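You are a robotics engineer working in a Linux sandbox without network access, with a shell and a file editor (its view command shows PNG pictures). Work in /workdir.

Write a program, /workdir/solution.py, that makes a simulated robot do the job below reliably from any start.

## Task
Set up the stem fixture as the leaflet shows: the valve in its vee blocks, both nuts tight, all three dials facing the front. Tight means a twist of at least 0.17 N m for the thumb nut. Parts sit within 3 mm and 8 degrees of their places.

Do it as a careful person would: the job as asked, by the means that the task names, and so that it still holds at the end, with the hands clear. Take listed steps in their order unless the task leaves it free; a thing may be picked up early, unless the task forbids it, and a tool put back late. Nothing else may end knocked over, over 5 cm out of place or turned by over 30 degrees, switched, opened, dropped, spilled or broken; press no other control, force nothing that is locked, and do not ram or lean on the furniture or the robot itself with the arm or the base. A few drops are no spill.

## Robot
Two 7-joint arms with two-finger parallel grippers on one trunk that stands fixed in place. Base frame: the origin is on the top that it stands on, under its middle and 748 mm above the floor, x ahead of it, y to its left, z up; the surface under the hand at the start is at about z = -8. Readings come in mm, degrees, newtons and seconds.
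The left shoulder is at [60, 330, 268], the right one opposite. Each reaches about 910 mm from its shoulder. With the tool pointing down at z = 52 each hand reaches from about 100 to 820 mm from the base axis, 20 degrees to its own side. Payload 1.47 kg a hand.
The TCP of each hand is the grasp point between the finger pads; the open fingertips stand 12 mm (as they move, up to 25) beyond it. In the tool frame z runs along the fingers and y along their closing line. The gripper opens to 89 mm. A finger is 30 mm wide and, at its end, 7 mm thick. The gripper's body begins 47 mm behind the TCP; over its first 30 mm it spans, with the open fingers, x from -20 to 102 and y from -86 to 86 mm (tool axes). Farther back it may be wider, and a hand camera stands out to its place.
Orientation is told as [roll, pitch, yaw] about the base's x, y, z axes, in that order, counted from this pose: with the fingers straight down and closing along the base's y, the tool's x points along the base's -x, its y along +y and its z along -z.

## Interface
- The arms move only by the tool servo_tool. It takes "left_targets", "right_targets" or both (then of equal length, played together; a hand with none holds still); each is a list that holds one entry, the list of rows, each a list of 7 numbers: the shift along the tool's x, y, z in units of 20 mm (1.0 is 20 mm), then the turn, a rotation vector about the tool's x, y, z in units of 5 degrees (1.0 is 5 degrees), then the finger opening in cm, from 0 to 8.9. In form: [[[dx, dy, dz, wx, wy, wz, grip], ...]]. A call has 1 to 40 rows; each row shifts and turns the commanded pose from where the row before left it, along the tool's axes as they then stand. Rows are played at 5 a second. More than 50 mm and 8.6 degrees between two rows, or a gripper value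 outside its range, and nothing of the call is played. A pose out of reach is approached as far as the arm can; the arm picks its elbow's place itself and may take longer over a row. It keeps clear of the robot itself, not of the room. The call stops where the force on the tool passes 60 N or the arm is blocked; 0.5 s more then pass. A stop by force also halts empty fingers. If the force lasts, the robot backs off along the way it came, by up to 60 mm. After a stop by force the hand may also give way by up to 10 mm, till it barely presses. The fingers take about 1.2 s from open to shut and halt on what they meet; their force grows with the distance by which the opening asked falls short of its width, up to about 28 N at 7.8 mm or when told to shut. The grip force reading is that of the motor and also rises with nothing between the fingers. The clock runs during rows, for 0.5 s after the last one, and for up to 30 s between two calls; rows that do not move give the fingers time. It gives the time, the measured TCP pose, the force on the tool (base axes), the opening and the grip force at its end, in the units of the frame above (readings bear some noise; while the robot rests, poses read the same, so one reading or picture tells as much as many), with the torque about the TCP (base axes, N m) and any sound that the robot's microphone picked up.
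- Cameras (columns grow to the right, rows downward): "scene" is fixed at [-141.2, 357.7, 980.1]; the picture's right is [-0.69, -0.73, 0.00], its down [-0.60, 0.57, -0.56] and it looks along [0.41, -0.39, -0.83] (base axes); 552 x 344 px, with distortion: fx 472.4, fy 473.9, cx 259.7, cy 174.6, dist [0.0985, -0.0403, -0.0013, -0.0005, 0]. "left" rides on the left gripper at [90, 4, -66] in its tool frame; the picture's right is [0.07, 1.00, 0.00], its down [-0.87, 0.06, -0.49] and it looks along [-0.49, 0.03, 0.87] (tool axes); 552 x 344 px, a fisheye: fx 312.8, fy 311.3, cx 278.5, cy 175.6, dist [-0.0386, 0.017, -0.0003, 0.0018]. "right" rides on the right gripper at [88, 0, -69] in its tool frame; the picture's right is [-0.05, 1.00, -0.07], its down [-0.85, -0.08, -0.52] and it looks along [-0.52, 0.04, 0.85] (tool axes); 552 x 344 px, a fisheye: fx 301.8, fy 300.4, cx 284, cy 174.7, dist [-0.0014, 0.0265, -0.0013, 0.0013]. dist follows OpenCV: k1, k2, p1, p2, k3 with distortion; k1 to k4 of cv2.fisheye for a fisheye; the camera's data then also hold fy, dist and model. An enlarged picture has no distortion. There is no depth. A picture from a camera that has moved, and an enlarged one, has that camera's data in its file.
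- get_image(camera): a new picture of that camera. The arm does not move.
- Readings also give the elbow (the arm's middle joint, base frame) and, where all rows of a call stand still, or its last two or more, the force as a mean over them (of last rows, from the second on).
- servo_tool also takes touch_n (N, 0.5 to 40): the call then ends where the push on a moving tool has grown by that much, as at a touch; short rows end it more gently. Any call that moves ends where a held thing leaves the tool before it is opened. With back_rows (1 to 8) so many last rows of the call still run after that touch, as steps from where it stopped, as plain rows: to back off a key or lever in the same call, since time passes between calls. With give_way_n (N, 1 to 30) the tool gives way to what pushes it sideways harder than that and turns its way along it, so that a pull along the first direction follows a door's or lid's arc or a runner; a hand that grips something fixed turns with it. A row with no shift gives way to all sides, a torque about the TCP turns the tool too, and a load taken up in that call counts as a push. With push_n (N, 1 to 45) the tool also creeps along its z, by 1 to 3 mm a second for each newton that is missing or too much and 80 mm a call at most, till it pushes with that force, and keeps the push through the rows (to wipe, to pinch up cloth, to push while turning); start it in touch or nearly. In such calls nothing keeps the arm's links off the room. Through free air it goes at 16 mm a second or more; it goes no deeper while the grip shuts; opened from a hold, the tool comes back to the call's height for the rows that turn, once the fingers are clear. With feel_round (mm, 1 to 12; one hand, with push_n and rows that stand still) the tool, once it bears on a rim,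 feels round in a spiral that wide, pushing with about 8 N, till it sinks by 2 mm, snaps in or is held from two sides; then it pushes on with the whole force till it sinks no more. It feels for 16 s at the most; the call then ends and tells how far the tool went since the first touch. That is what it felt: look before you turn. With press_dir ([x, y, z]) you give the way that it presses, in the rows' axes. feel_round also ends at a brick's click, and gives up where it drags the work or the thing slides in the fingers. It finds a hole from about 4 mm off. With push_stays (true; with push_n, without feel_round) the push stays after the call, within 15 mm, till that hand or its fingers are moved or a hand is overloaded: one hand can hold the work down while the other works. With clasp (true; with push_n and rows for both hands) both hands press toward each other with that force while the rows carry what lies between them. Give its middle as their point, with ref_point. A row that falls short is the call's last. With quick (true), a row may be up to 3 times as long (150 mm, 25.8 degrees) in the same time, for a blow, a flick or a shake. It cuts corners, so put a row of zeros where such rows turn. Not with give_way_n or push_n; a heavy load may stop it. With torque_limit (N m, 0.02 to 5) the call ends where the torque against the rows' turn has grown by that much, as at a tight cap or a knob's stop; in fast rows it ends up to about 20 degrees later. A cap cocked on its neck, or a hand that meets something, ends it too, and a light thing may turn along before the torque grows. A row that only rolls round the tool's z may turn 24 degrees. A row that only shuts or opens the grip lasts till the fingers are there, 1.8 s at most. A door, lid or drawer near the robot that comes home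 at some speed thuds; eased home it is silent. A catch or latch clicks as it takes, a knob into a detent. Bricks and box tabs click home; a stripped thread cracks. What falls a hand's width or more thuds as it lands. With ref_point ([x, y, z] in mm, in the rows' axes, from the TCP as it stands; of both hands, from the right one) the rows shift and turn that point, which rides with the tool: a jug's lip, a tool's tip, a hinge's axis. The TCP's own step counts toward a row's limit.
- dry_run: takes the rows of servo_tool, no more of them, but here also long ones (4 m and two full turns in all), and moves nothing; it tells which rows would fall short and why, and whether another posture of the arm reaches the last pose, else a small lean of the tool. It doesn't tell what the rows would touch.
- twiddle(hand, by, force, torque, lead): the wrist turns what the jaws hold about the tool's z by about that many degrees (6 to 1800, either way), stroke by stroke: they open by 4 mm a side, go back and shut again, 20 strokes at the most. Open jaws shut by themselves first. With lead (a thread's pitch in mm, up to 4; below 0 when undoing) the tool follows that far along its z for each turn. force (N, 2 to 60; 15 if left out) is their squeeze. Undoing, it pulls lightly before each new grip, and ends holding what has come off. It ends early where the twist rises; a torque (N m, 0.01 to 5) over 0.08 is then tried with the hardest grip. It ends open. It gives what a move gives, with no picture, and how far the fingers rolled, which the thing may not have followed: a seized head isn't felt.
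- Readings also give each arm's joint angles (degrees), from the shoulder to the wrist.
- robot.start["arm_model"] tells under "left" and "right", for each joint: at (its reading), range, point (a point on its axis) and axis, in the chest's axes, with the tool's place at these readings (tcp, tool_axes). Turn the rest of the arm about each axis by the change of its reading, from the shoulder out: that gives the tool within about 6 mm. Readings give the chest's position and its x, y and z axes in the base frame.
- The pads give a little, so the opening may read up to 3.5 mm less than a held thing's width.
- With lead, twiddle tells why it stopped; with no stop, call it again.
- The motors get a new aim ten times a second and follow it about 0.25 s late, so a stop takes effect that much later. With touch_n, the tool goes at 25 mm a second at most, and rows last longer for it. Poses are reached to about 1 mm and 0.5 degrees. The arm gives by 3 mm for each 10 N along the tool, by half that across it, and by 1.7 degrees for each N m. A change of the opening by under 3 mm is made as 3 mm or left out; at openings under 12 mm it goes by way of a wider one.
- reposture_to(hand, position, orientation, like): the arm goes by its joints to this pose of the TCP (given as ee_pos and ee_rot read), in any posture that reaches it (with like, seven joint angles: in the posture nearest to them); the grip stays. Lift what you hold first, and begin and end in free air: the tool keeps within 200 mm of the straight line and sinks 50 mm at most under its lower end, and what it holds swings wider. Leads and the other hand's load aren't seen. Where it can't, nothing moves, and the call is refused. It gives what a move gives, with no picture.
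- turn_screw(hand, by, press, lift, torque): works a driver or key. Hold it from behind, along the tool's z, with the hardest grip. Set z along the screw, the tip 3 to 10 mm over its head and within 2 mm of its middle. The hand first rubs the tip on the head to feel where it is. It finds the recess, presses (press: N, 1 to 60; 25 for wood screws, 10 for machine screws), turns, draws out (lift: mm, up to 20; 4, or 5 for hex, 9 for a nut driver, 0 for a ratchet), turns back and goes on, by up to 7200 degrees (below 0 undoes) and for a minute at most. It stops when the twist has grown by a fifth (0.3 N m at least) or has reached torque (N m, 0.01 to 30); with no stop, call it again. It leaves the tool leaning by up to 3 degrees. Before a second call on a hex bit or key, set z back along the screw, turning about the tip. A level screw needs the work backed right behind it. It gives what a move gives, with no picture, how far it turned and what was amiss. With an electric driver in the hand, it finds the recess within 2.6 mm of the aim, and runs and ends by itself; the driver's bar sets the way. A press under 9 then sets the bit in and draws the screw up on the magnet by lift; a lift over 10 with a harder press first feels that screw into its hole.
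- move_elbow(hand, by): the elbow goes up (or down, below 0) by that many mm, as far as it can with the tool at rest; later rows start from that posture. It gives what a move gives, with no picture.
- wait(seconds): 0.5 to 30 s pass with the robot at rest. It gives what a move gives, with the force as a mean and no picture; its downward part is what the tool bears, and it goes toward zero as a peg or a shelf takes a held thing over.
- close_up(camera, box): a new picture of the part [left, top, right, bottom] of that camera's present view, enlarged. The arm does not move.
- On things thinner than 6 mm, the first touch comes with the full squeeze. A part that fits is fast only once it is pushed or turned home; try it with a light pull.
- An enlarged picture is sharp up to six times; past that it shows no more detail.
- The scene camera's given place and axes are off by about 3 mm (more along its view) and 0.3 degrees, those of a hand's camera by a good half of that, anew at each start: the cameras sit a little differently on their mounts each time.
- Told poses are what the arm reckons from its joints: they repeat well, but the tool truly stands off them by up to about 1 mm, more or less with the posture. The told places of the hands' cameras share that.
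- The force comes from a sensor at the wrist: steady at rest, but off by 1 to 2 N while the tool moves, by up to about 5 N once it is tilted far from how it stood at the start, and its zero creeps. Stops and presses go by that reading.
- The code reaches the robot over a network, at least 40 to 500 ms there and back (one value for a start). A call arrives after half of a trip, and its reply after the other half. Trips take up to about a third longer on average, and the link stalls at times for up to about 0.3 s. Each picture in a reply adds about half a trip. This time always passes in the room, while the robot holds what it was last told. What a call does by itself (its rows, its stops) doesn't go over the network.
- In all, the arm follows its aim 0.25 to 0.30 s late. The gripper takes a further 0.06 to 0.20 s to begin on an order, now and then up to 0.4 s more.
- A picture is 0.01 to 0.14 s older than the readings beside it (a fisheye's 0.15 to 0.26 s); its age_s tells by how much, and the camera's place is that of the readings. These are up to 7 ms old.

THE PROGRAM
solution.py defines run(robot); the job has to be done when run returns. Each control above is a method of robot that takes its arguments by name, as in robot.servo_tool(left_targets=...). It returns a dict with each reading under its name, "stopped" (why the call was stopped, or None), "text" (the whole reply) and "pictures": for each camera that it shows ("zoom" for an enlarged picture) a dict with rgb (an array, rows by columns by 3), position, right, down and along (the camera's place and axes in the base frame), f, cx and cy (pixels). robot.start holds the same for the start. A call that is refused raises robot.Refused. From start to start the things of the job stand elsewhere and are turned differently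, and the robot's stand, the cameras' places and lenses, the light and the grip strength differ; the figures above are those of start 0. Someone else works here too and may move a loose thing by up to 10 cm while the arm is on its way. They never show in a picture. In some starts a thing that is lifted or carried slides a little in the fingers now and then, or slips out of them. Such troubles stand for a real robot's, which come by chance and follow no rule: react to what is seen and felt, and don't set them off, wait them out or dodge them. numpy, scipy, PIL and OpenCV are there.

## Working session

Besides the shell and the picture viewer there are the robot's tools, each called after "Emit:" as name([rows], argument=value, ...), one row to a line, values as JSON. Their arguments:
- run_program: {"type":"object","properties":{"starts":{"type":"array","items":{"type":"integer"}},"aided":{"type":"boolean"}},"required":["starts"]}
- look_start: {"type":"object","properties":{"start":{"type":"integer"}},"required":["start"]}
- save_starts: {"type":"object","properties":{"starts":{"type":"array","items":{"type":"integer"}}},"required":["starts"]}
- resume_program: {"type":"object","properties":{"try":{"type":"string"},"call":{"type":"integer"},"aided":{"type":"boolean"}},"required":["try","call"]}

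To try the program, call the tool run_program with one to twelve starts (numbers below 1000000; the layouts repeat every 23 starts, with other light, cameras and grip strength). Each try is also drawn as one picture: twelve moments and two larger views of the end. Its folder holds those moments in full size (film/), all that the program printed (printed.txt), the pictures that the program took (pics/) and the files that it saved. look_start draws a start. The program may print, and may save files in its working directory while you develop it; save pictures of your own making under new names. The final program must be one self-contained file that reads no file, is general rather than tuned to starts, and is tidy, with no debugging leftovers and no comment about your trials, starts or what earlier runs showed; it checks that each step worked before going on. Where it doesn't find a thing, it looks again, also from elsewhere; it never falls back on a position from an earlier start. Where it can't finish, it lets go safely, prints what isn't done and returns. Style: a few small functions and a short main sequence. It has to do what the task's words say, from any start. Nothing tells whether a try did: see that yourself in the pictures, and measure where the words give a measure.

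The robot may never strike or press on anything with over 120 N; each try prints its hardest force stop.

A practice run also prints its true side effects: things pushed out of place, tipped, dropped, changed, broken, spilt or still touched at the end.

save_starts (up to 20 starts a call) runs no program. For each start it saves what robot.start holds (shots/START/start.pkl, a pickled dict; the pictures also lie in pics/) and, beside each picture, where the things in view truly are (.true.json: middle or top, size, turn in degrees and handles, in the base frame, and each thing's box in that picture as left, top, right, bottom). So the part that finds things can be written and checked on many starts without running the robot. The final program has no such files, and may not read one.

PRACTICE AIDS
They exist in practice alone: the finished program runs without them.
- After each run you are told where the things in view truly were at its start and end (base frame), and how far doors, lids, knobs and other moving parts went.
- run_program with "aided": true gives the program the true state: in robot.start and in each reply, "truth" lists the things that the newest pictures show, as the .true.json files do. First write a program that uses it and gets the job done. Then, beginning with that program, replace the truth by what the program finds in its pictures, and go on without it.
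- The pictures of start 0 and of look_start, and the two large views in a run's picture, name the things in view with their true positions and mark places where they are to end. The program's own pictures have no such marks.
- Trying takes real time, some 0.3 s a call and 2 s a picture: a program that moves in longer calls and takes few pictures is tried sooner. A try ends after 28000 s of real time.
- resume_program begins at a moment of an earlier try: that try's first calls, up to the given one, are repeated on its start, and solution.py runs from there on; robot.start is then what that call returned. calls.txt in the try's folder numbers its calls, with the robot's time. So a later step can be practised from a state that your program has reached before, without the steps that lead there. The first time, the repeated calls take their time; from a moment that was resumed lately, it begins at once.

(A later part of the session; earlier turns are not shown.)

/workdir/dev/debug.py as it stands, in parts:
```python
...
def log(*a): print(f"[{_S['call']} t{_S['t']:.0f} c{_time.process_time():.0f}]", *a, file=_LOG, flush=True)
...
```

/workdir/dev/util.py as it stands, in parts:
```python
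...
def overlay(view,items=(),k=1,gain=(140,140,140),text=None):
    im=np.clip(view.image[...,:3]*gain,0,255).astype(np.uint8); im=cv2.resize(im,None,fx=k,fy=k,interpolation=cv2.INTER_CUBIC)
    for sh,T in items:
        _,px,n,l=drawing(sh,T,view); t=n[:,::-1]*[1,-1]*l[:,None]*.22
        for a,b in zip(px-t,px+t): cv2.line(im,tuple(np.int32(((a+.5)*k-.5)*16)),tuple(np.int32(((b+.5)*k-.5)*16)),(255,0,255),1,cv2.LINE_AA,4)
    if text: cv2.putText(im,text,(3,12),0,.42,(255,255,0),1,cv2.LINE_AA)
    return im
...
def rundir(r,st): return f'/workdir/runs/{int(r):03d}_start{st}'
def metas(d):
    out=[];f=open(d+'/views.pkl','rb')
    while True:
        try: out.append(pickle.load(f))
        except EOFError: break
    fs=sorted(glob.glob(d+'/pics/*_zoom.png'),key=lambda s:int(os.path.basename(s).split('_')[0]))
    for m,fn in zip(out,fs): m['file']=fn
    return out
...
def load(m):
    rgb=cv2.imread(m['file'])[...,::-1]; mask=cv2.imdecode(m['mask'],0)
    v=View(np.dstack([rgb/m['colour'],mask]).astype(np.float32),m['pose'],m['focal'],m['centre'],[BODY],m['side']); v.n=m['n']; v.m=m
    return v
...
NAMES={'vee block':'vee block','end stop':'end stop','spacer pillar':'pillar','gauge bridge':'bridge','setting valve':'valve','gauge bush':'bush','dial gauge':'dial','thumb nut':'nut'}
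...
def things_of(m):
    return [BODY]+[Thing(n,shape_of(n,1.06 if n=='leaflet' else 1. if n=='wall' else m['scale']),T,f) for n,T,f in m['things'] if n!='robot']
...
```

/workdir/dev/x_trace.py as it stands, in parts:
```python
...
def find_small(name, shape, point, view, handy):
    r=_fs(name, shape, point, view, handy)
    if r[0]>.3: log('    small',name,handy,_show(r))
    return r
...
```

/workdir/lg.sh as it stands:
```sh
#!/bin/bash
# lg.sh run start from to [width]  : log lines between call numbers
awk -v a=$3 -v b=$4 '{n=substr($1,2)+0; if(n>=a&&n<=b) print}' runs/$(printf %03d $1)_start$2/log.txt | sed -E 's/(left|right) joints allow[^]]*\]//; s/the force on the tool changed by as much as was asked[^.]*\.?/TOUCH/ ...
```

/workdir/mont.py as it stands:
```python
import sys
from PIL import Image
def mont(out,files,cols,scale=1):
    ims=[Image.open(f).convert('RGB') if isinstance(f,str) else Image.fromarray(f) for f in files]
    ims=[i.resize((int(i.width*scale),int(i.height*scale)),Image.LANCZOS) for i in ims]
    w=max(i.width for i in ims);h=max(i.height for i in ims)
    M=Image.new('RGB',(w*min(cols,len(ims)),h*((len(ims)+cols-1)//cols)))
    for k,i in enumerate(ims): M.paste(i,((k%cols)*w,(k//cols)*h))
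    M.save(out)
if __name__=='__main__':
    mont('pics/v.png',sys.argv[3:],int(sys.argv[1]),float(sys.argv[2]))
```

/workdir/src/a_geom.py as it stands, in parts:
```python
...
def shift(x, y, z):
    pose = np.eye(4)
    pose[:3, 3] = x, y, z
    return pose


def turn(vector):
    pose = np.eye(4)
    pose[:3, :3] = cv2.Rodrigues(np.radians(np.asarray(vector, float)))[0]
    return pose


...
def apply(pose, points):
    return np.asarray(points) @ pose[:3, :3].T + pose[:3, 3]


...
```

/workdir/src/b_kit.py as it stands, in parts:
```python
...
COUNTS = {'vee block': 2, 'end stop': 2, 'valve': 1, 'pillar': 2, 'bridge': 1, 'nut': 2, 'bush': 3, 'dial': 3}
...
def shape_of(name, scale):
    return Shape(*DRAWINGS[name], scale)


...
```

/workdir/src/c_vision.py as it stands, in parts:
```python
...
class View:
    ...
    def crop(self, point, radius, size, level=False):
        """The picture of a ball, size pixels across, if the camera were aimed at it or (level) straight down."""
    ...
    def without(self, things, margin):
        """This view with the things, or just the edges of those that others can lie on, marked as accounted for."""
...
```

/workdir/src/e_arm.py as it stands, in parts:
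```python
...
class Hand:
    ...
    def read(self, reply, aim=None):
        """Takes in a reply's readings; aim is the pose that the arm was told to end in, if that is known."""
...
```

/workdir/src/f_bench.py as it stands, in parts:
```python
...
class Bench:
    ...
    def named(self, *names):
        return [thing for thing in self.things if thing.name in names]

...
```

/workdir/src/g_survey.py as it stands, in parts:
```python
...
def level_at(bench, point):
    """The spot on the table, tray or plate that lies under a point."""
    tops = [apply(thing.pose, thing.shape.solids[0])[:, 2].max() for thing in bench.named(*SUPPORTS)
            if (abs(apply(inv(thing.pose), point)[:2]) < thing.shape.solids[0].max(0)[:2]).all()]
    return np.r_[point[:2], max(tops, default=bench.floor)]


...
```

```bash
cd /workdir && grep -E "STEP|MISHAP" runs/011_start0/log.txt | cut -c1-90 | tr '\n' ';'; echo; n=$(grep "STEP 8" runs/011_start0/log.txt | sed -E 's/\[([0-9]+).*/\1/'); ./lg.sh 11 0 $n 385 520 | grep -v -E "refine in_hand|pic |err |confirm"
```

```text
[118 t184 c27] STEP 0 vee block -43.0;[118 t184 c27] MISHAP the vee block cannot be brought to its place;[140 t232 c28] STEP 1 vee block 43.0;[140 t232 c28] MISHAP the vee block cannot be brought to its place;[162 t286 c28] STEP 2 end stop -78.9;[162 t286 c28] MISHAP the end stop cannot be brought to its place;[183 t319 c30] STEP 3 end stop 67.7;[183 t319 c30] MISHAP the end stop cannot be brought to its place;[204 t350 c30] STEP 4 valve -5.600000000000001;[204 t350 c30] MISHAP the valve cannot be brought to its place;[231 t394 c33] STEP 5 pillar -105.0;[231 t394 c33] MISHAP the pillar cannot be brought to its place;[255 t457 c37] STEP 6 pillar 105.0;[255 t457 c37] MISHAP the pillar cannot be brought to its place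;[276 t493 c39] STEP 7 bridge 0;[276 t493 c39] MISHAP the bridge cannot be brought to its place;[297 t523 c40] STEP 8 nut -105.0;[297 t523 c40] MISHAP the nut cannot be brought to its place;[347 t802 c44] STEP 9 nut 105.0;[347 t802 c44] MISHAP the nut cannot be brought to its place;[353 t808 c44] MISHAP the nut cannot be carried that way;[359 t813 c44] MISHAP the nut cannot be carried that way;[365 t820 c45] MISHAP the nut cannot be carried that way;[371 t829 c45] MISHAP the nut cannot be carried that way;[377 t839 c45] MISHAP the nut cannot be carried that way;[383 t847 c45] MISHAP the nut cannot be carried that way;[384 t847 c45] MISHAP the nut is out of reach;[390 t853 c46] MISHAP the nut cannot be carried that way;[396 t860 c46] MISHAP the nut cannot be carried that way;[402 t869 c46] MISHAP the nut cannot be carried that way;
[297] refine seat 0.83 shift [0.2 -0.4 0.6] turn [-0.4 0. -0.2]
[297] check_seat [left bridge(318.8 -55.9 66.3|x92 z0/108)] -> None
[297] STEP 8 nut -105.0
[297] MISHAP the nut cannot be brought to its place
[297] plan_move [nut(284.1 238.3 -0.7|x0 z0/56) <(24, 4, 4)> <(24,)> True] -> [0.86 nut(284.1 238.3 -0.7|x0 z0/56) left 23.53 (284.1 238.3 21.8|x-15 z180/-124) (315.4 48.8 117.8|x-43 z180/-72)]
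[297] plan_move [nut(222.8 340.8 -0.7|x-1 z0/-27) <(24, 4, 4)> <(24,)> True] -> [2.63 nut(222.8 340.8 -0.7|x-1 z0/-27) left 23.53 (222.8 340.8 21.8|x-1 z180/153) (315.4 48.8 117.8|x-43 z180/-72)]
[297] plan_move [nut(284.1 238.3 -0.7|x0 z0/56) <(24, 4, 4)> <(24,)> True] -> [0.86 nut(284.1 238.3 -0.7|x0 z0/56) left 23.53 (284.1 238.3 21.8|x-15 z180/-124) (315.4 48.8 117.8|x-43 z180/-72)]
[299] . l 14 [283.6 238.5 72.2] [0 0 165] F [-0.1 -0.5 -0.6] w 87.6 
[301] track [(284.1 238.3 -0.7|x0 z0/56) [v64] [8 8 0.30 0.01 0.01 8] 10] -> [0.63 (284.4 237.5 -0.4|x-1 z0/-10)]
[303] . l 1 [283.7 238.3 72.2] [0 0 165] F [-0.1 -0.6 -0.7] w 32.9 
[304] . l 1 [283.8 237.9 67.3] [0 0 165] F [-0.5 0. -1.2] w 32.9 
[305] . l 12 {'touch_n': 4} [284.2 237.1 21.6] [0 0 165] F [0.1 -0.6 -0.5] w 32.9 
[306] . l 1 [284.2 237.1 21.7] [0 0 165] F [-0.1 -0.5 -0.2] w 24.4 
[307] . l 3 [283.7 237.2 42. ] [0 0 165] F [-0.1 -0.5 -1.3] w 24.4 
[309] . l 11 [314.6 48. 136.8] [0 0 137] F [-0.1 -0.2 -1. ] w 24.4 
[311] in_hand [[0.86 nut(315.1 47.9 114.7|x-28 z1/-94) left 23.53 (284.4 237.5 22.1|x-15 z180/169) (315.4 48.8 117.8|x-43 z180/-72)] v65 (0.0 -0.4 22.1|x-15 z180/45)] -> (0.2 -0.0 22.2|x-15 z179/44)
[311] drift [0. -0.2 -0. ] 0.06
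[312] . l 1 [315.8 49.1 136.9] [1 1 137] F [0.2 -0.4 -0.9] w 24.4 
[313] . l 10 {'touch_n': 3.5} [315.2 48.5 113. ] [1 1 137] F [-0.2 -0.6 -0.8] w 24.4 
[313] lower [left (315.2 49.0 117.5|x-43 z179/-87) plate(318.8 -55.9 -7.9|x-88 z0/108)] -> True
[314] . l 11 {'touch_n': 3} [315.4 49.2 108.9] [1 1 137] F [-0.1 -0.2 -0.2] w 24.4 @4 TOUCH
[315] NUT bottom above bridge 7.243235488139561
[316] . l twiddle {'by': 360, 'lead': 1.25, 'torque': 0.25} [315.7 48.7 107.1] [1 1 137] F [0.2 -0.8 -0.4] w 36.4 fingers rolled: 360.0 strokes: 4
[318] NUT 0 0.6211777341611074 [0.2 -0.4 6.3] tool [0.3 -0.4 5.4] ['stopped', 'text', 't', 'chest position', 'chest axes', 'truth', 'pictures'] None [0.09, 0.04, 0.01]
[319] . l twiddle {'by': 360, 'lead': 1.25, 'torque': 0.25} [315.4 49.4 105.2] [1 1 136] F [0.1 -0.8 -0.7] w 36.4 fingers rolled: 360.0 strokes: 4
[321] NUT 1 0.6746677978875714 [0.2 -0.6 5.2] tool [-0. 0.1 3.5] None [0.1, 0.0, 0.02]
[322] . l twiddle {'by': 1080, 'lead': 1.25, 'torque': 0.25} [315.4 48.9 100.8] [-1 0 -14] F [0.1 -0.5 -0.6] w 36.8 fingers rolled: 1050.0 strokes: 7
[324] NUT 2 0.6729539059402762 [-0.3 0.1 1.7] tool [-0.1 -0.2 -0.9] None [0.09, 0.07, 0.01]
[325] . l twiddle {'by': 1080, 'lead': 1.25, 'torque': 0.25} [315.9 48.5 98.4] [1 1 131] F [0.2 -0.7 -0.5] w 36.0 fingers rolled: 438.0 strokes: 5 stopped: the twist at the wrist rose to the torque asked for
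[327] NUT 3 0.7014577346343512 [0.2 -0.3 0.3] tool [0.4 -0.7 -3.3] None [0.09, 0.06, 0.01]
[328] . l twiddle {'by': 1080, 'lead': 1.25, 'torque': 0.25} [316.2 48. 98.2] [1 1 131] F [0. -0.7 -0.5] w 36.0 fingers rolled: 0.0 strokes: 2 stopped: the twist at the wrist rose to the torque asked for
[330] NUT 4 0.6911883144722729 [0. -0.5 0.4] tool [0.8 -1.2 -3.5] None [0.09, 0.05, 0.02]
[331] . l twiddle {'by': 1080, 'lead': 1.25, 'torque': 0.25} [315.9 48.1 98. ] [0 1 130] F [0.1 -0.5 -0.4] w 36.0 fingers rolled: 0.0 strokes: 2 stopped: the twist at the wrist rose to the torque asked for
[333] NUT 5 0.7092543773990424 [0.1 -0.6 0.2] tool [0.6 -1.1 -3.7] None [0.12, 0.03, 0.01]
[334] . l twiddle {'by': 1080, 'lead': 1.25, 'torque': 0.25} [315.9 48. 97.9] [0 1 130] F [0. -0.8 -0.6] w 36.0 fingers rolled: 0.0 strokes: 2 stopped: the twist at the wrist rose to the torque asked for
[336] NUT 6 0.681809178777529 [0.1 -0.6 0.2] tool [0.6 -1.1 -3.8] None [0.09, 0.02, 0.02]
[337] . l twiddle {'by': 1080, 'lead': 1.25, 'torque': 0.25} [315.6 48.1 97.9] [0 1 111] F [0. -0.5 -0.5] w 36.0 fingers rolled: 16.0 strokes: 2 stopped: the twist at the wrist rose to the torque asked for
[339] NUT 7 0.6650287911591342 [-0. -0.4 0.2] tool [0.3 -1. -3.8] None [0.06, 0.01, 0.02]
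[340] . l twiddle {'by': 1080, 'lead': 1.25, 'torque': 0.25} [315.8 47.5 97.6] [0 1 106] F [-0.1 -0.7 -0.4] w 35.2 fingers rolled: 1.0 strokes: 2 stopped: the twist at the wrist rose to the torque asked for
[342] NUT 8 0.6663314453034921 [-0.2 -0.3 0.5] tool [0.5 -1.6 -4.1] None [0.09, 0.01, 0.02]
[343] . l 1 [315.8 47.5 97.5] [0 1 106] F [-0.5 -0.6 -0.5] w 31.9 
[344] . l 5 [315.2 47.2 153.2] [0 1 106] F [-0.1 -0.5 -0.4] w 31.9 
[345] . l 1 [315.3 47.3 152.9] [0 1 106] F [-0.2 -0.5 -0.5] w 88.3 
[347] refine seat 0.79 shift [0.1 -0.9 1. ] turn [0.4 -0.1 -1.3]
[347] check_seat [left nut(315.4 48.8 79.1|x-88 z0/108)] -> None
[347] STEP 9 nut 105.0
[347] MISHAP the nut cannot be brought to its place
[347] plan_move [nut(222.8 340.8 -0.7|x-1 z0/-27) <(24, 4, 4)> <(24,)> True] -> [2.75 nut(222.8 340.8 -0.7|x-1 z0/-27) left 23.53 (222.8 340.8 21.8|x-1 z180/153) (322.2 -160.5 117.8|x-58 z180/-72)]
[347] plan_move [nut(222.8 340.8 -0.7|x-1 z0/-27) <(24, 4, 4)> <(24,)> True] -> [2.75 nut(222.8 340.8 -0.7|x-1 z0/-27) left 23.53 (222.8 340.8 21.8|x-1 z180/153) (322.2 -160.5 117.8|x-58 z180/-72)]
[349] . l 14 [222.8 340.1 72.6] [0 0 180] F [-0.1 -0.7 -0.3] w 88.3 
[351] track [(222.8 340.8 -0.7|x-1 z0/-27) [v76] [8 8 0.30 0.01 0.01 8] 10] -> [0.64 (223.2 339.4 -0.4|x-1 z0/-8)]
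[352] dry left hand would fall short: row 1, 20, 21 (row 1: joint 2, 4 at its end (1 is at the shoulder); short by 39.0 mm and 0.0 degrees; another posture of the arm reaches the last pose)
[353] dry left hand would fall short: row 1 (row 1: joint 2, 4 at its end (1 is at the shoulder); short by 39.0 mm and 0.0 degrees; another posture of the arm reaches the last pose)
[353] MISHAP the nut cannot be carried that way
[353] plan_move [nut(223.2 339.4 -0.4|x-1 z0/-7) <(24, 4, 4)> <(24,)> True] -> [2.85 nut(223.2 339.4 -0.4|x-1 z0/-7) left 23.53 (223.2 339.4 22.1|x59 z180/173) (322.2 -160.5 117.8|x-58 z180/-72)]
[353] plan_move [nut(223.2 339.4 -0.4|x-1 z0/-7) <(24, 4, 4)> <(24,)> True] -> [2.85 nut(223.2 339.4 -0.4|x-1 z0/-7) left 23.53 (223.2 339.4 22.1|x59 z180/173) (322.2 -160.5 117.8|x-58 z180/-72)]
[355] . l 12 [222.9 340.3 72.2] [0 0 -121] F [-0.1 -0.4 -0.2] w 88.3 
[357] track [(223.2 339.4 -0.4|x-1 z0/-7) [v77] [8 8 0.30 0.01 0.01 8] 10] -> [0.60 (223.0 339.7 -0.2|x0 z0/13)]
[358] dry left hand would fall short: row 1, 21, 22 (row 1: joint 2, 4 at its end (1 is at the shoulder); short by 38.0 mm and 0.0 degrees; another posture of the arm reaches the last pose)
[359] dry left hand would fall short: row 1 (row 1: joint 2, 4 at its end (1 is at the shoulder); short by 38.0 mm and 0.0 degrees; another posture of the arm reaches the last pose)
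[359] MISHAP the nut cannot be carried that way
[359] plan_move [nut(223.0 339.7 -0.2|x-1 z0/18) <(24, 4, 4)> <(24,)> True] -> [2.88 nut(223.0 339.7 -0.2|x-1 z0/18) left 23.53 (223.0 339.7 22.3|x-61 z180/-162) (322.2 -160.5 117.8|x-58 z180/-72)]
[359] plan_move [nut(223.0 339.7 -0.2|x-1 z0/18) <(24, 4, 4)> <(24,)> True] -> [2.88 nut(223.0 339.7 -0.2|x-1 z0/18) left 23.53 (223.0 339.7 22.3|x-61 z180/-162) (322.2 -160.5 117.8|x-58 z180/-72)]
[361] . l 21 [223.1 340.2 72.5] [0 0 119] F [-0.1 -0.6 -0.2] w 88.3 
[363] track [(223.0 339.7 -0.2|x-1 z0/18) [v78] [8 8 0.30 0.01 0.01 8] 10] -> [0.72 (223.1 339.2 0.0|x-0 z0/-5)]
[364] dry left hand would fall short: row 1, 20, 21 (row 1: joint 2, 4 at its end (1 is at the shoulder); short by 38.0 mm and 0.0 degrees; another posture of the arm reaches the last pose)
[365] dry left hand would fall short: row 1 (row 1: joint 2, 4 at its end (1 is at the shoulder); short by 38.0 mm and 0.0 degrees; another posture of the arm reaches the last pose)
[365] MISHAP the nut cannot be carried that way
[365] plan_move [nut(223.1 339.2 0.0|x-1 z0/-9) <(24, 4, 4)> <(24,)> True] -> [3.11 nut(223.1 339.2 0.0|x-1 z0/-9) left 23.53 (223.1 339.2 22.6|x119 z180/171) (322.2 -160.5 117.8|x-58 z180/-72)]
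[365] plan_move [nut(223.1 339.2 0.0|x-1 z0/-9) <(24, 4, 4)> <(24,)> True] -> [3.11 nut(223.1 339.2 0.0|x-1 z0/-9) left 23.53 (223.1 339.2 22.6|x119 z180/171) (322.2 -160.5 117.8|x-58 z180/-72)]
[367] . l 30 [222.3 340.6 72.3] [0 0 -61] F [0.1 -0.7 -0.4] w 88.3 
[369] track [(223.1 339.2 0.0|x-1 z0/-9) [v79] [8 8 0.30 0.01 0.01 8] 10] -> [0.55 (222.6 339.9 0.2|x0 z0/-0)]
[370] dry left hand would fall short: row 1, 29, 30, 31 (row 1: joint 2, 4 at its end (1 is at the shoulder); short by 38.0 mm and 0.0 degrees; another posture of the arm reaches the last pose)
[371] dry left hand would fall short: row 1 (row 1: joint 2, 4 at its end (1 is at the shoulder); short by 38.0 mm and 0.0 degrees; another posture of the arm reaches the last pose)
[371] MISHAP the nut cannot be carried that way
[371] plan_move [nut(222.6 339.9 0.2|x-1 z0/8) <(24, 4, 4)> <(24,)> True] -> [3.17 nut(222.6 339.9 0.2|x-1 z0/8) left 23.53 (222.6 339.9 22.7|x-121 z180/-172) (322.2 -160.5 117.8|x-58 z180/-72)]
[371] plan_move [nut(222.6 339.9 0.2|x-1 z0/8) <(24, 4, 4)> <(24,)> True] -> [3.17 nut(222.6 339.9 0.2|x-1 z0/8) left 23.53 (222.6 339.9 22.7|x-121 z180/-172) (322.2 -160.5 117.8|x-58 z180/-72)]
[373] . l 39 [222.7 341.2 72.5] [0 0 59] F [0. -0.6 -0.4] w 88.3 
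[375] track [(222.6 339.9 0.2|x-1 z0/8) [v80] [8 8 0.30 0.01 0.01 8] 10] -> [0.78 (222.5 339.0 0.3|x2 z0/-16)]
[376] dry left hand would fall short: row 1, 2, 20, 21 (row 1: joint 2, 4 at its end (1 is at the shoulder); short by 38.0 mm and 0.0 degrees; another posture of the arm reaches the last pose)
[377] dry left hand would fall short: row 1 (row 1: joint 2, 4 at its end (1 is at the shoulder); short by 38.0 mm and 0.0 degrees; another posture of the arm reaches the last pose)
[377] MISHAP the nut cannot be carried that way
[377] plan_move [nut(222.5 339.0 0.3|x-1 z0/-23) <(24, 4, 4)> <(24,)> True] -> [4.11 nut(222.5 339.0 0.3|x-1 z0/-23) left 23.53 (222.5 339.0 22.9|x29 z180/157) (322.2 -160.5 117.8|x-58 z180/-72)]
[377] plan_move [nut(222.5 339.0 0.3|x-1 z0/-23) <(24, 4, 4)> <(24,)> True] -> [4.11 nut(222.5 339.0 0.3|x-1 z0/-23) left 23.53 (222.5 339.0 22.9|x29 z180/157) (322.2 -160.5 117.8|x-58 z180/-72)]
[379] . l 26 [222.2 339.6 73. ] [0 0 -151] F [-0.2 -0.5 -0.3] w 88.3 
[381] track [(222.5 339.0 0.3|x-1 z0/-23) [v81] [8 8 0.30 0.01 0.01 8] 10] -> [0.70 (223.6 339.8 0.5|x0 z0/-3)]
[382] dry left hand would fall short: row 1, 20, 21 (row 1: joint 2, 4 at its end (1 is at the shoulder); short by 38.0 mm and 0.0 degrees; another posture of the arm reaches the last pose)
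[383] dry left hand would fall short: row 1 (row 1: joint 2, 4 at its end (1 is at the shoulder); short by 38.0 mm and 0.0 degrees; another posture of the arm reaches the last pose)
[383] MISHAP the nut cannot be carried that way
[383] plan_move [nut(223.6 339.8 0.5|x-1 z0/-0) <(24, 4, 4)> <(24,)> True] -> [4.13 nut(223.6 339.8 0.5|x-1 z0/-0) left 23.53 (223.6 339.8 23.0|x149 z180/180) (322.2 -160.5 117.8|x-58 z180/-72)]
[383] plan_move [nut(223.6 339.8 0.5|x-1 z0/-0) <(24, 4, 4)> <(24,)> True] -> [4.13 nut(223.6 339.8 0.5|x-1 z0/-0) left 23.53 (223.6 339.8 23.0|x149 z180/180) (322.2 -160.5 117.8|x-58 z180/-72)]
[384] dry left hand would fall short: row 18, 19, 20 (row 18: joint 4, 7 at its end (1 is at the shoulder); short by 0.0 mm and 3.0 degrees; another posture of the arm reaches the last pose)
[384] MISHAP the nut is out of reach
[384] plan_move [nut(223.6 339.8 0.5|x-1 z0/-0) <(24, 4, 4)> <(24,)> True] -> [4.13 nut(223.6 339.8 0.5|x-1 z0/-0) left 23.53 (223.6 339.8 23.0|x-31 z180/180) (322.2 -160.5 117.8|x-58 z180/-72)]
[384] plan_move [nut(223.6 339.8 0.5|x-1 z0/-0) <(24, 4, 4)> <(24,)> True] -> [4.13 nut(223.6 339.8 0.5|x-1 z0/-0) left 23.53 (223.6 339.8 23.0|x-31 z180/180) (322.2 -160.5 117.8|x-58 z180/-72)]
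```

```bash
cd /workdir && cat > ms.sh <<'E'
#!/bin/bash
# ms.sh run starts... : steps and mishaps
r=$1; shift
for s in "$@"; do echo -n "$s: "; grep -E "STEP|MISHAP|heard|Error" runs/$(printf %03d $r)_start$s/log.txt | grep -v "cannot be brought to its" | sed -E 's/^\[([0-9]+) t[0-9]+ c[0-9]+\] STEP ([0-9]+).*/S\2@\1/; s/^\[([0-9]+) t[0-9]+ c[0-9]+\] MISHAP (the )?(.{0,48}).*/[\1 \3]/; s/^\[([0-9]+) t.*heard: ([a-z, ]{0,20}).*/<\1 \2>/' | tr '\n' ' '; echo; done
E
chmod +x ms.sh; ./ms.sh 11 1 2; n=$(grep "STEP 2" runs/011_start1/log.txt | sed -E 's/\[([0-9]+).*/\1/'); ./lg.sh 11 1 $n $((n+45)) 200 | grep -v -E "err |confirm|plan_move" | awk '/refine in_hand/{c++; if(c%18>3||c%18==0)next} {print}' | head -60
```

```text
1: S0@223 S1@245 [251 vee block is not where it was] S2@277 [291 end stop sits askew in the fingers] [317 end stop sits askew in the fingers] [345 end stop sits askew in the fingers] [372 end stop sits askew in the fingers] [399 end stop sits askew in the fingers] [428 end stop sits askew in the fingers] [444 end stop is not where it was] [453 end stop is not where it was] [462 end stop is not where it was] [471 end stop is not where it was] 
2: S0@116 S1@140 S2@162 [174 stopped in row 5 (right hand): the held thing le] [197 end stop sits askew in the fingers] [215 end stop cannot be carried that way] [221 end stop cannot be carried that way] [227 end stop cannot be carried that way] [233 end stop cannot be carried that way] [239 end stop cannot be carried that way] S3@267 [296 end stop cannot be gripped] [464 no end stop is to be found] [618 no end stop is to be found] [633 end stop cannot be gripped] [649 end stop cannot be gripped] [665 end stop cannot be gripped] [680 end stop cannot be gripped] [695 end stop cannot be gripped] [710 end stop cannot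 be gripped] 
[277] pic 73 left [288.6 -26.2 24.8] 52 f 780
[277] refine seat 0.83 shift [-0. -0.2 0.6] turn [0.4 0.1 0.1]
[277] check_seat [left vee block(288.6 -26.2 24.8|x85 z0/68)] -> None
[277] STEP 2 end stop -78.9
[277] MISHAP the end stop cannot be brought to its place
[279] . l 10 [410.2 25.5 76.3] [0 0 136] F [-1. -0.1 -0.2] w 87.7 
[281] pic 74 left [409.8 25.9 8.6] 46 f 918
[281] track [(409.8 25.9 8.6|x1 z0/110) [v74] [8 8 0.30 0.01 0.01 8] 10] -> [0.55 (408.9 26.1 8.6|x0 z0/-130)]
[283] . l 1 [410. 25.9 76. ] [0 0 136] F [-1. 0.2 -0.4] w 27.5 
[284] . l 1 [408.6 25.6 71.6] [0 0 136] F [-0.6 0.1 -0.7] w 27.5 
[285] . l 12 {'touch_n': 4} [408.7 25.5 25.5] [0 0 136] F [-0.7 0.4 -0.1] w 27.5 
[286] . l 1 [408.9 25.6 25.6] [0 0 136] F [-0.8 0.3 -0.1] w 18.0 
[287] . l 3 [408.4 26.2 45.7] [0 0 136] F [-0.8 -0.1 -1.1] w 18.0 
[289] . l 12 [298.1 95. 84.7] [0 0 85] F [-0.5 0.4 -0.8] w 18.0 
[291] pic 75 left [298.6 95.2 54.3] 70 f 442
[291] refine in_hand 0.28 shift [-0.2 0.6 0.2] turn [0.4 -0. -0. ]
[291] refine in_hand 0.14 shift [0. 2.4 2. ] turn [2.1 -0.1 -0. ]
[291] refine in_hand 0.22 shift [-0.3 -0.4 -2.3] turn [-5.2 0.4 0. ]
[291] MISHAP the end stop sits askew in the fingers
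[292] . l 1 [298.3 94.6 84.5] [0 0 85] F [-0.6 0.2 -0.8] w 18.0 
[294] . l 11 [408.8 25.5 65.3] [0 0 136] F [-0.6 -0.1 -0.9] w 18.0 
[295] . l 14 {'touch_n': 3} [409.8 26. 25.6] [0 0 136] F [-0.7 0.2 0.1] w 18.0 @14 TOUCH
[296] . l 1 [409. 25.5 25.3] [0 0 136] F [-0.6 -0.1 -0.2] w 27.2 
[297] . l 5 [408.9 26.4 80.3] [0 0 136] F [-0.5 0.2 -0.4] w 27.2 
[298] . l 1 [408.9 26.2 80.1] [0 0 136] F [-0.5 0.1 -0.4] w 88.0 
[300] . l 11 [365.4 63. 329.6] [0 20 140] F [-0.7 0. -0.4] w 88.0 
[302] pic 76 left [408.9 26.7 -10. ] 240 f 427
[303] pic 77 left [412.1 27.1 8. ] 72 f 1476
[303] small end stop True [0.71 (410.3 25.9 8.6|x1 z0/-44)]
[303] note_small [v77 [412.1 27.1 8. ] 0.50] -> 0.71
[305] . l 11 [409.4 25.8 75.2] [0 0 136] F [-0.7 0. -0.4] w 88.0 
[307] pic 78 left [410.3 25.9 8.6] 46 f 906
[307] track [(410.3 25.9 8.6|x1 z0/-44) [v78] [8 8 0.30 0.01 0.01 8] 10] -> [0.54 (409.5 26.7 8.6|x2 z0/-125)]
[309] . l 1 [409.6 26.2 75.4] [0 0 136] F [-0.7 0. -0.3] w 27.5 
[310] . l 1 [409.3 26.8 70.6] [0 0 136] F [-0.5 -0.1 -0.3] w 27.5 
[311] . l 12 {'touch_n': 4} [409.7 26.6 26.2] [0 0 136] F [-0.5 -0.2 -0.5] w 27.5 
[312] . l 1 [409.5 27. 25.9] [0 0 136] F [-0.7 0.1 -0.4] w 18.0 
[313] . l 3 [409.3 26.9 46.5] [0 0 136] F [-0.7 0. -1. ] w 18.0 
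[315] . l 22 [297.9 94.7 84.8] [0 0 -110] F [-0.8 0.2 -1.2] w 18.0 
[317] pic 79 left [298.4 94.9 54.2] 70 f 442
[317] refine in_hand 0.29 shift [0.1 1. 0.8] turn [0.1 -0. 0. ]
[317] refine in_hand 0.16 shift [-0.9 -1.7 1.4] turn [-0.7 0.1 0. ]
[317] refine in_hand 0.28 shift [1.4 4.5 0.6] turn [-0.1 -0.2 0. ]
[317] MISHAP the end stop sits askew in the fingers
[318] . l 1 [298.1 94.7 85.1] [0 0 -110] F [-0.7 0.3 -1.1] w 18.0 
[320] . l 21 [409.8 26.8 65.2] [0 0 136] F [-0.7 0. -0.9] w 18.0 
[321] . l 14 {'touch_n': 3} [409.4 26.5 25.9] [0 0 136] F [-1. 0.1 0.2] w 18.0 @14 TOUCH
[322] . l 1 [409.5 26.5 25.9] [0 0 136] F [-0.6 -0.1 0. ] w 27.2 
```

```bash
cd /workdir && cat > tv.py <<'E'
# tv.py run cols size  start:n,n,n ... : views cropped round the true place of the part nearest the aim, with the true pose drawn on a twin
exec(open('/workdir/dev/util.py').read())
ims=[]; size=int(sys.argv[3])
for a in sys.argv[4:]:
    st,ns=a.split(':'); ms=metas(rundir(sys.argv[1],st))
    for n in ns.split(','):
        m=ms[int(n)] if n[0]!='c' else [m for m in ms if m['call']<=int(n[1:])][-1]; v=load(m)
        th=min([t for t in things_of(m) if t.name in COUNTS],key=lambda t:norm(t.middle-m['point']))
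        c,r,items=m['point'],m['radius'],[(th.shape,th.pose)]
        if m['truth']:
            tr=min(m['truth'],key=lambda t:norm(np.array(t['centre'])-m['point'])); sh=shape_of(NAMES[tr['name']],m['scale']); c=np.array(tr['centre']); r=sh.radius*1.3+4
            if tr['tilt']<4: items=[(sh,shift(*c)@turn(tr['yaw']*Z)@shift(*-sh.middle))]
        ims.append(overlay(v.crop(c,r,size),items if not os.environ.get('NO') else [],gain=(110,143,115),text=f"{st}:{m['n']}"))
mont('pics/v.png',ims,int(sys.argv[2]),1)
E
python3 tv.py 11 4 330 1:74,75,79,c444,c251 2:c197,c296,c633
```

```text
(no output)
```

View /workdir/pics/v.png

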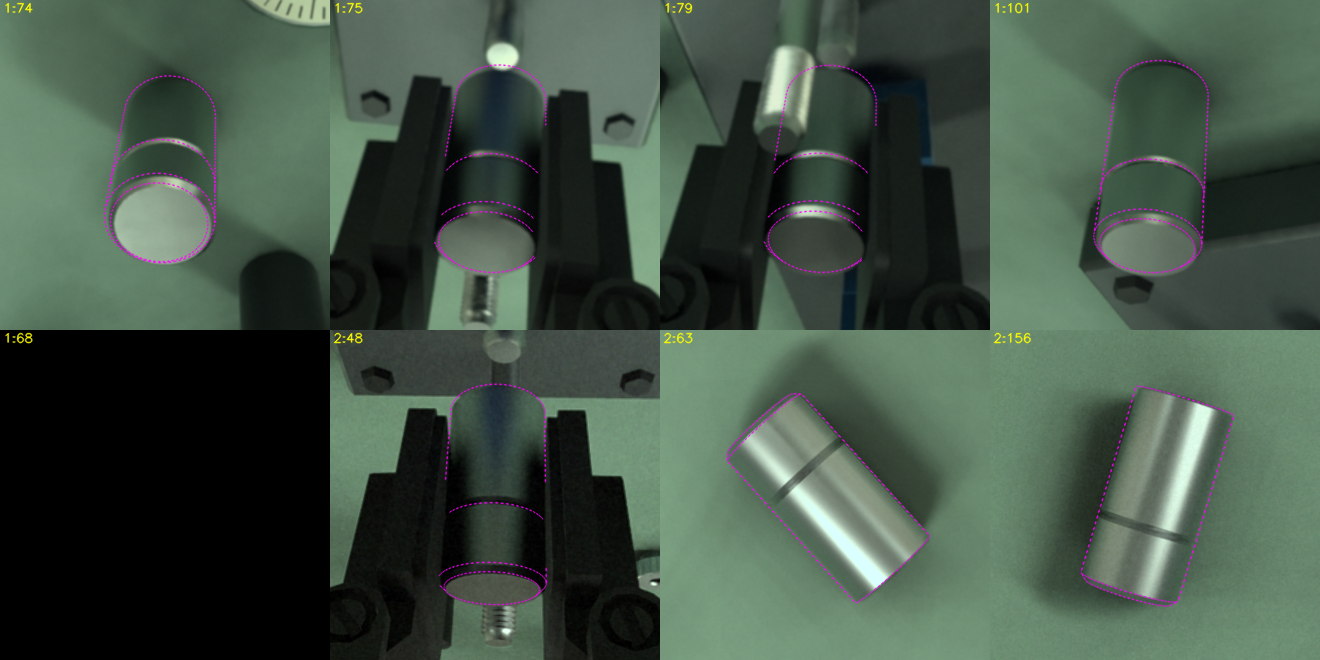

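```bash
cd /workdir && cat >> dev/util.py <<'E'
class FakeRobot:
    Refused=KeyError
    def __init__(s): s.start=pickle.load(open('/workdir/shots/0/start.pkl','rb'))
def bench_of(m):
    b=Bench(FakeRobot()); b.things=things_of(m); b.floor,b.scale=m['floor'],m['scale']; return b
def at_call(ms,c): return [m for m in ms if m['call']<=c][-1]
E
./lg.sh 11 2 267 296 220 | grep -v -E "err |confirm|refine"|head -14; ./lg.sh 11 2 174 174;  ./lg.sh 11 2 208 215 250 | grep -E "plan_m|dry"; ./lg.sh 11 2 296 464 120 | grep -E "small" | head -12
```

```text
[267] pic 58 right [313.2 -23.9 37.2] 47 f 916
[267] check_seat [right end stop(313.2 -23.9 37.2|x-1 z0/-74)] -> None
[267] STEP 3 end stop 67.7
[267] MISHAP the end stop cannot be brought to its place
[267] plan_move [end stop(447.3 9.2 8.9|x87 z86/85) <(24, 4, 4)> <(24,)> False] -> [inf None None 0.00 None None]
[269] . r 7 [411.5 -40.5 138.5] [0 20 -120] F [-0.7 0.1 -0.1] w 88.4 
[271] pic 59 right [447.3 9.2 8.9] 47 f 1234
[271] track [(447.3 9.2 8.9|x87 z86/85) [v59] [8 8 8 10 10 10] 10] -> [0.54 (448.0 8.6 4.6|x175 z90/84)]
[271] plan_move [end stop(448.0 8.6 4.6|x175 z90/84) <(24, 4, 4)> <(24,)> False] -> [inf None None 0.00 None None]
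[271] free_spot [end stop(448.0 8.6 4.6|x175 z90/84)] -> [180. -20. -2.3]
[271] plan_move [end stop(448.0 8.6 4.6|x175 z90/84) <(72, 4, 4)> [0.00 0.00 0.00 0.00 0.00 0.00]] -> [inf None None 0.00 None None]
[271] free_spot [bush(473.1 12.2 7.7|x-0 z0/-128)] -> [180. -20. -2.3]
[271] plan_move [bush(473.1 12.2 7.7|x-0 z0/-128) <(96, 4, 4)> [0.00 0.00 0.00 0.00 0.00 0.00]] -> [1.61 bush(473.1 12.2 7.7|x-0 z0/-128) right 21.40 (482.7 9.5 33.4|x165 z180/52) (175.0 -28.7 33.4|x60 z180/-120)]
[271] free_spot [bush(473.1 12.2 7.7|x-0 z0/-128)] -> [180. -20. -2.3]
[174] . r 11 [395.5 -30.2 106.3] [0 0 -134] F [-0.4 0.2 -0.2] w 0.0 @5 the held thing left the tool; the commanded pose is now the measured one
[174] MISHAP @5 the held thing left the tool; the commanded pose is now the measured one
[209] plan_move [end stop(447.3 9.2 8.9|x87 z86/85) <(24, 4, 4)> <(24,)> False] -> [inf None None 0.00 None None]
[209] plan_move [end stop(161.7 153.2 17.3|x-0 z0/86) <(24, 4, 4)> <(24,)> False] -> [2.58 end stop(161.7 153.2 17.3|x-0 z0/86) left 19.83 (161.7 153.2 37.3|x-60 z180/-94) (313.2 -23.9 57.2|x74 z180/106)]
[209] plan_move [end stop(161.7 153.2 17.3|x-0 z0/86) <(24, 4, 4)> <(24,)> False] -> [2.58 end stop(161.7 153.2 17.3|x-0 z0/86) left 19.83 (161.7 153.2 37.3|x-60 z180/-94) (313.2 -23.9 57.2|x74 z180/106)]
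[214] dry left hand would fall short: row 1, 12 (row 1: joint 1, 2 at its end (1 is at the shoulder); short by 33.0 mm and 0.0 degrees; another posture of the arm reaches the last pose)
[215] dry left hand would fall short: row 1 (row 1: joint 1, 2 at its end (1 is at the shoulder); short by 33.0 mm and 0.0 degrees; another posture of the arm reaches the last pose)
[215] plan_move [end stop(447.3 9.2 8.9|x87 z86/85) <(24, 4, 4)> <(24,)> False] -> [inf None None 0.00 None None]
[215] plan_move [end stop(161.0 153.1 17.1|x-0 z0/31) <(24, 4, 4)> <(24,)> False] -> [2.71 end stop(161.0 153.1 17.1|x-0 z0/31) left 19.83 (161.0 153.1 37.1|x-0 z180/-149) (313.2 -23.9 57.2|x74 z180/106)]
[215] plan_move [end stop(161.0 153.1 17.1|x-0 z0/31) <(24, 4, 4)> <(24,)> False] -> [2.71 end stop(161.0 153.1 17.1|x-0 z0/31) left 19.83 (161.0 153.1 37.1|x-0 z180/-149) (313.2 -23.9 57.2|x74 z180/106)]
[301] small nut False [0.58 (449.4 1.0 6.7|x-11 z88/-5)]
[301] small end stop False [0.49 (447.5 8.3 4.4|x-110 z92/85)]
[301] note_small [v65 [450.3 24.8 15.7] 0.50] -> 0.58 cpu 1.4
[302] note_small [v66 [347.2 -146.5 15.7] 0.50] -> 0.16 cpu 1.7
[307] small end stop False [0.40 (546.2 -290.4 7.7|x-1 z78/-2)]
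[307] note_small [v68 [527.9 -304.8 15.7] 0.50] -> 0.40 cpu 1.3
[311] small nut False [0.40 (545.9 -295.9 10.3|x93 z88/90)]
[311] note_small [v69 [527.9 -304.8 15.7] 0.42] -> 0.40 cpu 1.2
[367] small nut False [0.38 (451.8 19.6 8.1|x3 z88/-5)]
[367] small end stop False [0.37 (448.4 7.9 4.7|x-82 z92/86)]
[367] note_small [v82 [449.6 26. 15.7] 0.50] -> 0.38 cpu 1.3
[368] note_small [v83 [344.8 -146.6 15.7] 0.50] -> 0.16 cpu 1.5
```

```bash
cd /workdir && cat > rt.py <<'E'
# rt.py names run:start,start ... : recognition scores on the search's close views against truth
exec(open('/workdir/dev/util.py').read())
import multiprocessing as mp
if os.path.exists('/tmp/patch.py'): exec(open('/tmp/patch.py').read())
names=sys.argv[1].split(',') if sys.argv[1]!='all' else ('vee block','bush','nut','end stop','pillar','dial')
def one(a):
    tag,m=a; b=bench_of(m); v=load(m); v.screens=b.named('robot','leaflet'); v=v.without(b.things,1); out=[]
    tr=[t for t in m['truth'] or [] if not any(x.name==NAMES[t['name']] and norm(x.middle-t['centre'])<10 for x in b.things)]
    for name in names:
        for handy in (True,False):
            sh=shape_of(name,b.scale); s,T=find_small(name,sh,level_at(b,m['point']),v,handy)
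            ok=[t for t in tr if NAMES[t['name']]==name and norm((np.array(t['centre'])-m['point'])[:2])<22+12*(name=='dial') and (name=='dial' or (t['tilt']<5 or name=='pillar' and t['tilt']>175)==handy)]
            hit=T is not None and any(NAMES[t['name']]==name and norm((apply(T,sh.middle)-t['centre'])*[1,1,.3])<7 for t in tr)
            if ok and (handy or name!='dial'): out.append((name,'T',s if hit else -s,tag))
            elif not (hit and name=='dial'):
                on=[NAMES[t['name']] for t in tr if T is not None and norm((apply(T,sh.middle)-t['centre'])[:2])<25]
                out.append((name,'F',s,tag+('h' if handy else 'u')+(on[0][:2].upper() if on else '')))
    return out
jobs=[]
for a in sys.argv[2:]:
    r,ss=a.split(':')
    for st in ss.split(','):
        seen=[]
        for m in metas(rundir(r,st)):
            if m['radius']==72 and 'inspect' in m['caller'] and sum(norm(m['point']-p)<25 for p in seen)<3: seen.append(m['point']); jobs.append((f"{r}:{st}:{m['n']}",m))
cv2.setNumThreads(1)
res=sum(mp.Pool(2).map(one,jobs),[])
print(len(jobs),'views')
for name in names:
    T=sorted((s,t) for n,k,s,t in res if n==name and k=='T'); F=sorted(((s,t) for n,k,s,t in res if n==name and k=='F'),reverse=True)
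    print(name,'n',len(T),'median %.2f'%np.median([s for s,_ in T] or [0]),'low',' '.join('%.2f@%s'%x for x in T[:6]),'| false',' '.join('%.2f@%s'%x for x in F[:6]))
E
rm -f /tmp/patch.py; time OMP_NUM_THREADS=1 python3 rt.py all 9:12,13 10:0,2 11:0,1,2
```

```text
287 views
vee block n 17 median 0.74 low 0.62@10:2:59 0.71@10:0:18 0.72@11:0:18 0.72@11:1:20 0.73@10:2:17 0.74@11:2:19 | false 0.80@9:12:17hVE 0.75@11:1:70uVE 0.71@10:2:63uVE 0.66@10:2:68uVE 0.54@11:2:19uVE 0.54@10:2:17uVE
bush n 21 median 0.69 low 0.55@11:1:17 0.56@9:13:59 0.61@11:1:15 0.61@10:2:25 0.62@10:2:16 0.62@11:2:16 | false 0.54@9:12:11uBU 0.47@9:12:28uBU 0.46@9:12:12uBU 0.45@10:0:17uBU 0.44@9:13:11uBU 0.40@11:0:16uBU
nut n 18 median 0.61 low 0.36@11:1:38 0.38@10:2:30 0.40@11:2:34 0.47@11:1:60 0.49@11:1:37 0.53@11:1:36 | false 0.62@11:2:33uNU 0.61@10:2:29uNU 0.58@11:2:65uEN 0.52@9:13:18uNU 0.51@10:2:55uNU 0.49@11:2:36uNU
end stop n 23 median 0.59 low 0.37@11:2:82 0.44@11:1:26 0.48@10:2:22 0.49@11:2:22 0.49@11:2:65 0.50@9:13:24 | false 0.56@9:12:58u 0.55@11:1:18uPI 0.51@11:2:32uPI 0.51@9:12:15uEN 0.48@9:13:45uEN 0.46@11:1:21uPI
pillar n 16 median 0.68 low 0.56@11:1:18 0.58@9:13:17 0.58@10:0:63 0.62@11:1:21 0.62@11:2:32 0.63@10:2:28 | false 0.34@11:0:20uPI 0.34@10:0:19uPI 0.32@11:2:15uPI 0.31@10:2:15uPI 0.30@11:2:35hEN 0.30@11:0:19uPI
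dial n 17 median 0.54 low -0.12@9:12:23 -0.11@9:13:78 -0.07@9:13:73 0.40@11:0:33 0.44@10:0:32 0.49@11:1:19 | false 0.49@9:13:15hDI 0.32@10:0:19uPI 0.30@11:0:20uPI 0.29@10:0:19hPI 0.28@10:2:15uPI 0.28@11:2:15uPI
real	3m17.919s
user	6m31.082s
sys	0m0.476s
```

```bash
cd /workdir && cat > fv.py <<'E'
# fv.py cols size name/handy@run:start:n ... : what find_small makes of a search view
exec(open('/workdir/dev/util.py').read())
if os.path.exists('/tmp/patch.py'): exec(open('/tmp/patch.py').read())
ims=[]
for a in sys.argv[3:]:
    nm,tag=a.split('@'); name=[n for n in COUNTS if n.startswith(nm[:-1])][0]; r,st,n=tag.split(':'); m=metas(rundir(r,st))[int(n)]
    b=bench_of(m); v=load(m); v.screens=b.named('robot','leaflet'); sh=shape_of(name,b.scale)
    s,T=find_small(name,sh,level_at(b,m['point']),v.without(b.things,1),nm[-1]=='h'); c=apply(T,sh.middle) if s>.3 else m['point']
    cr=v.crop(c,sh.radius*1.5,int(sys.argv[2]))
    ims+=[overlay(cr,[(sh,T)] if T is not None else [],gain=(110,143,115),text='%s %.2f'%(a,s))]
    if os.environ.get('TWIN'): ims+=[overlay(cr,[],gain=(110,143,115))]
mont('pics/v.png',ims,int(sys.argv[1]),1)
E
TWIN=1 python3 fv.py 8 200 nh@11:1:38 nh@10:2:30 nh@11:1:60 nu@11:2:33 eu@11:2:82 eh@11:1:26 eh@10:2:22 eu@9:12:58 eu@9:12:15 eu@11:1:18 dh@9:12:23 dh@9:13:78 dh@9:13:73 dh@11:0:33 dh@9:13:15 dh@11:1:19
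```

```text
(no output)
```

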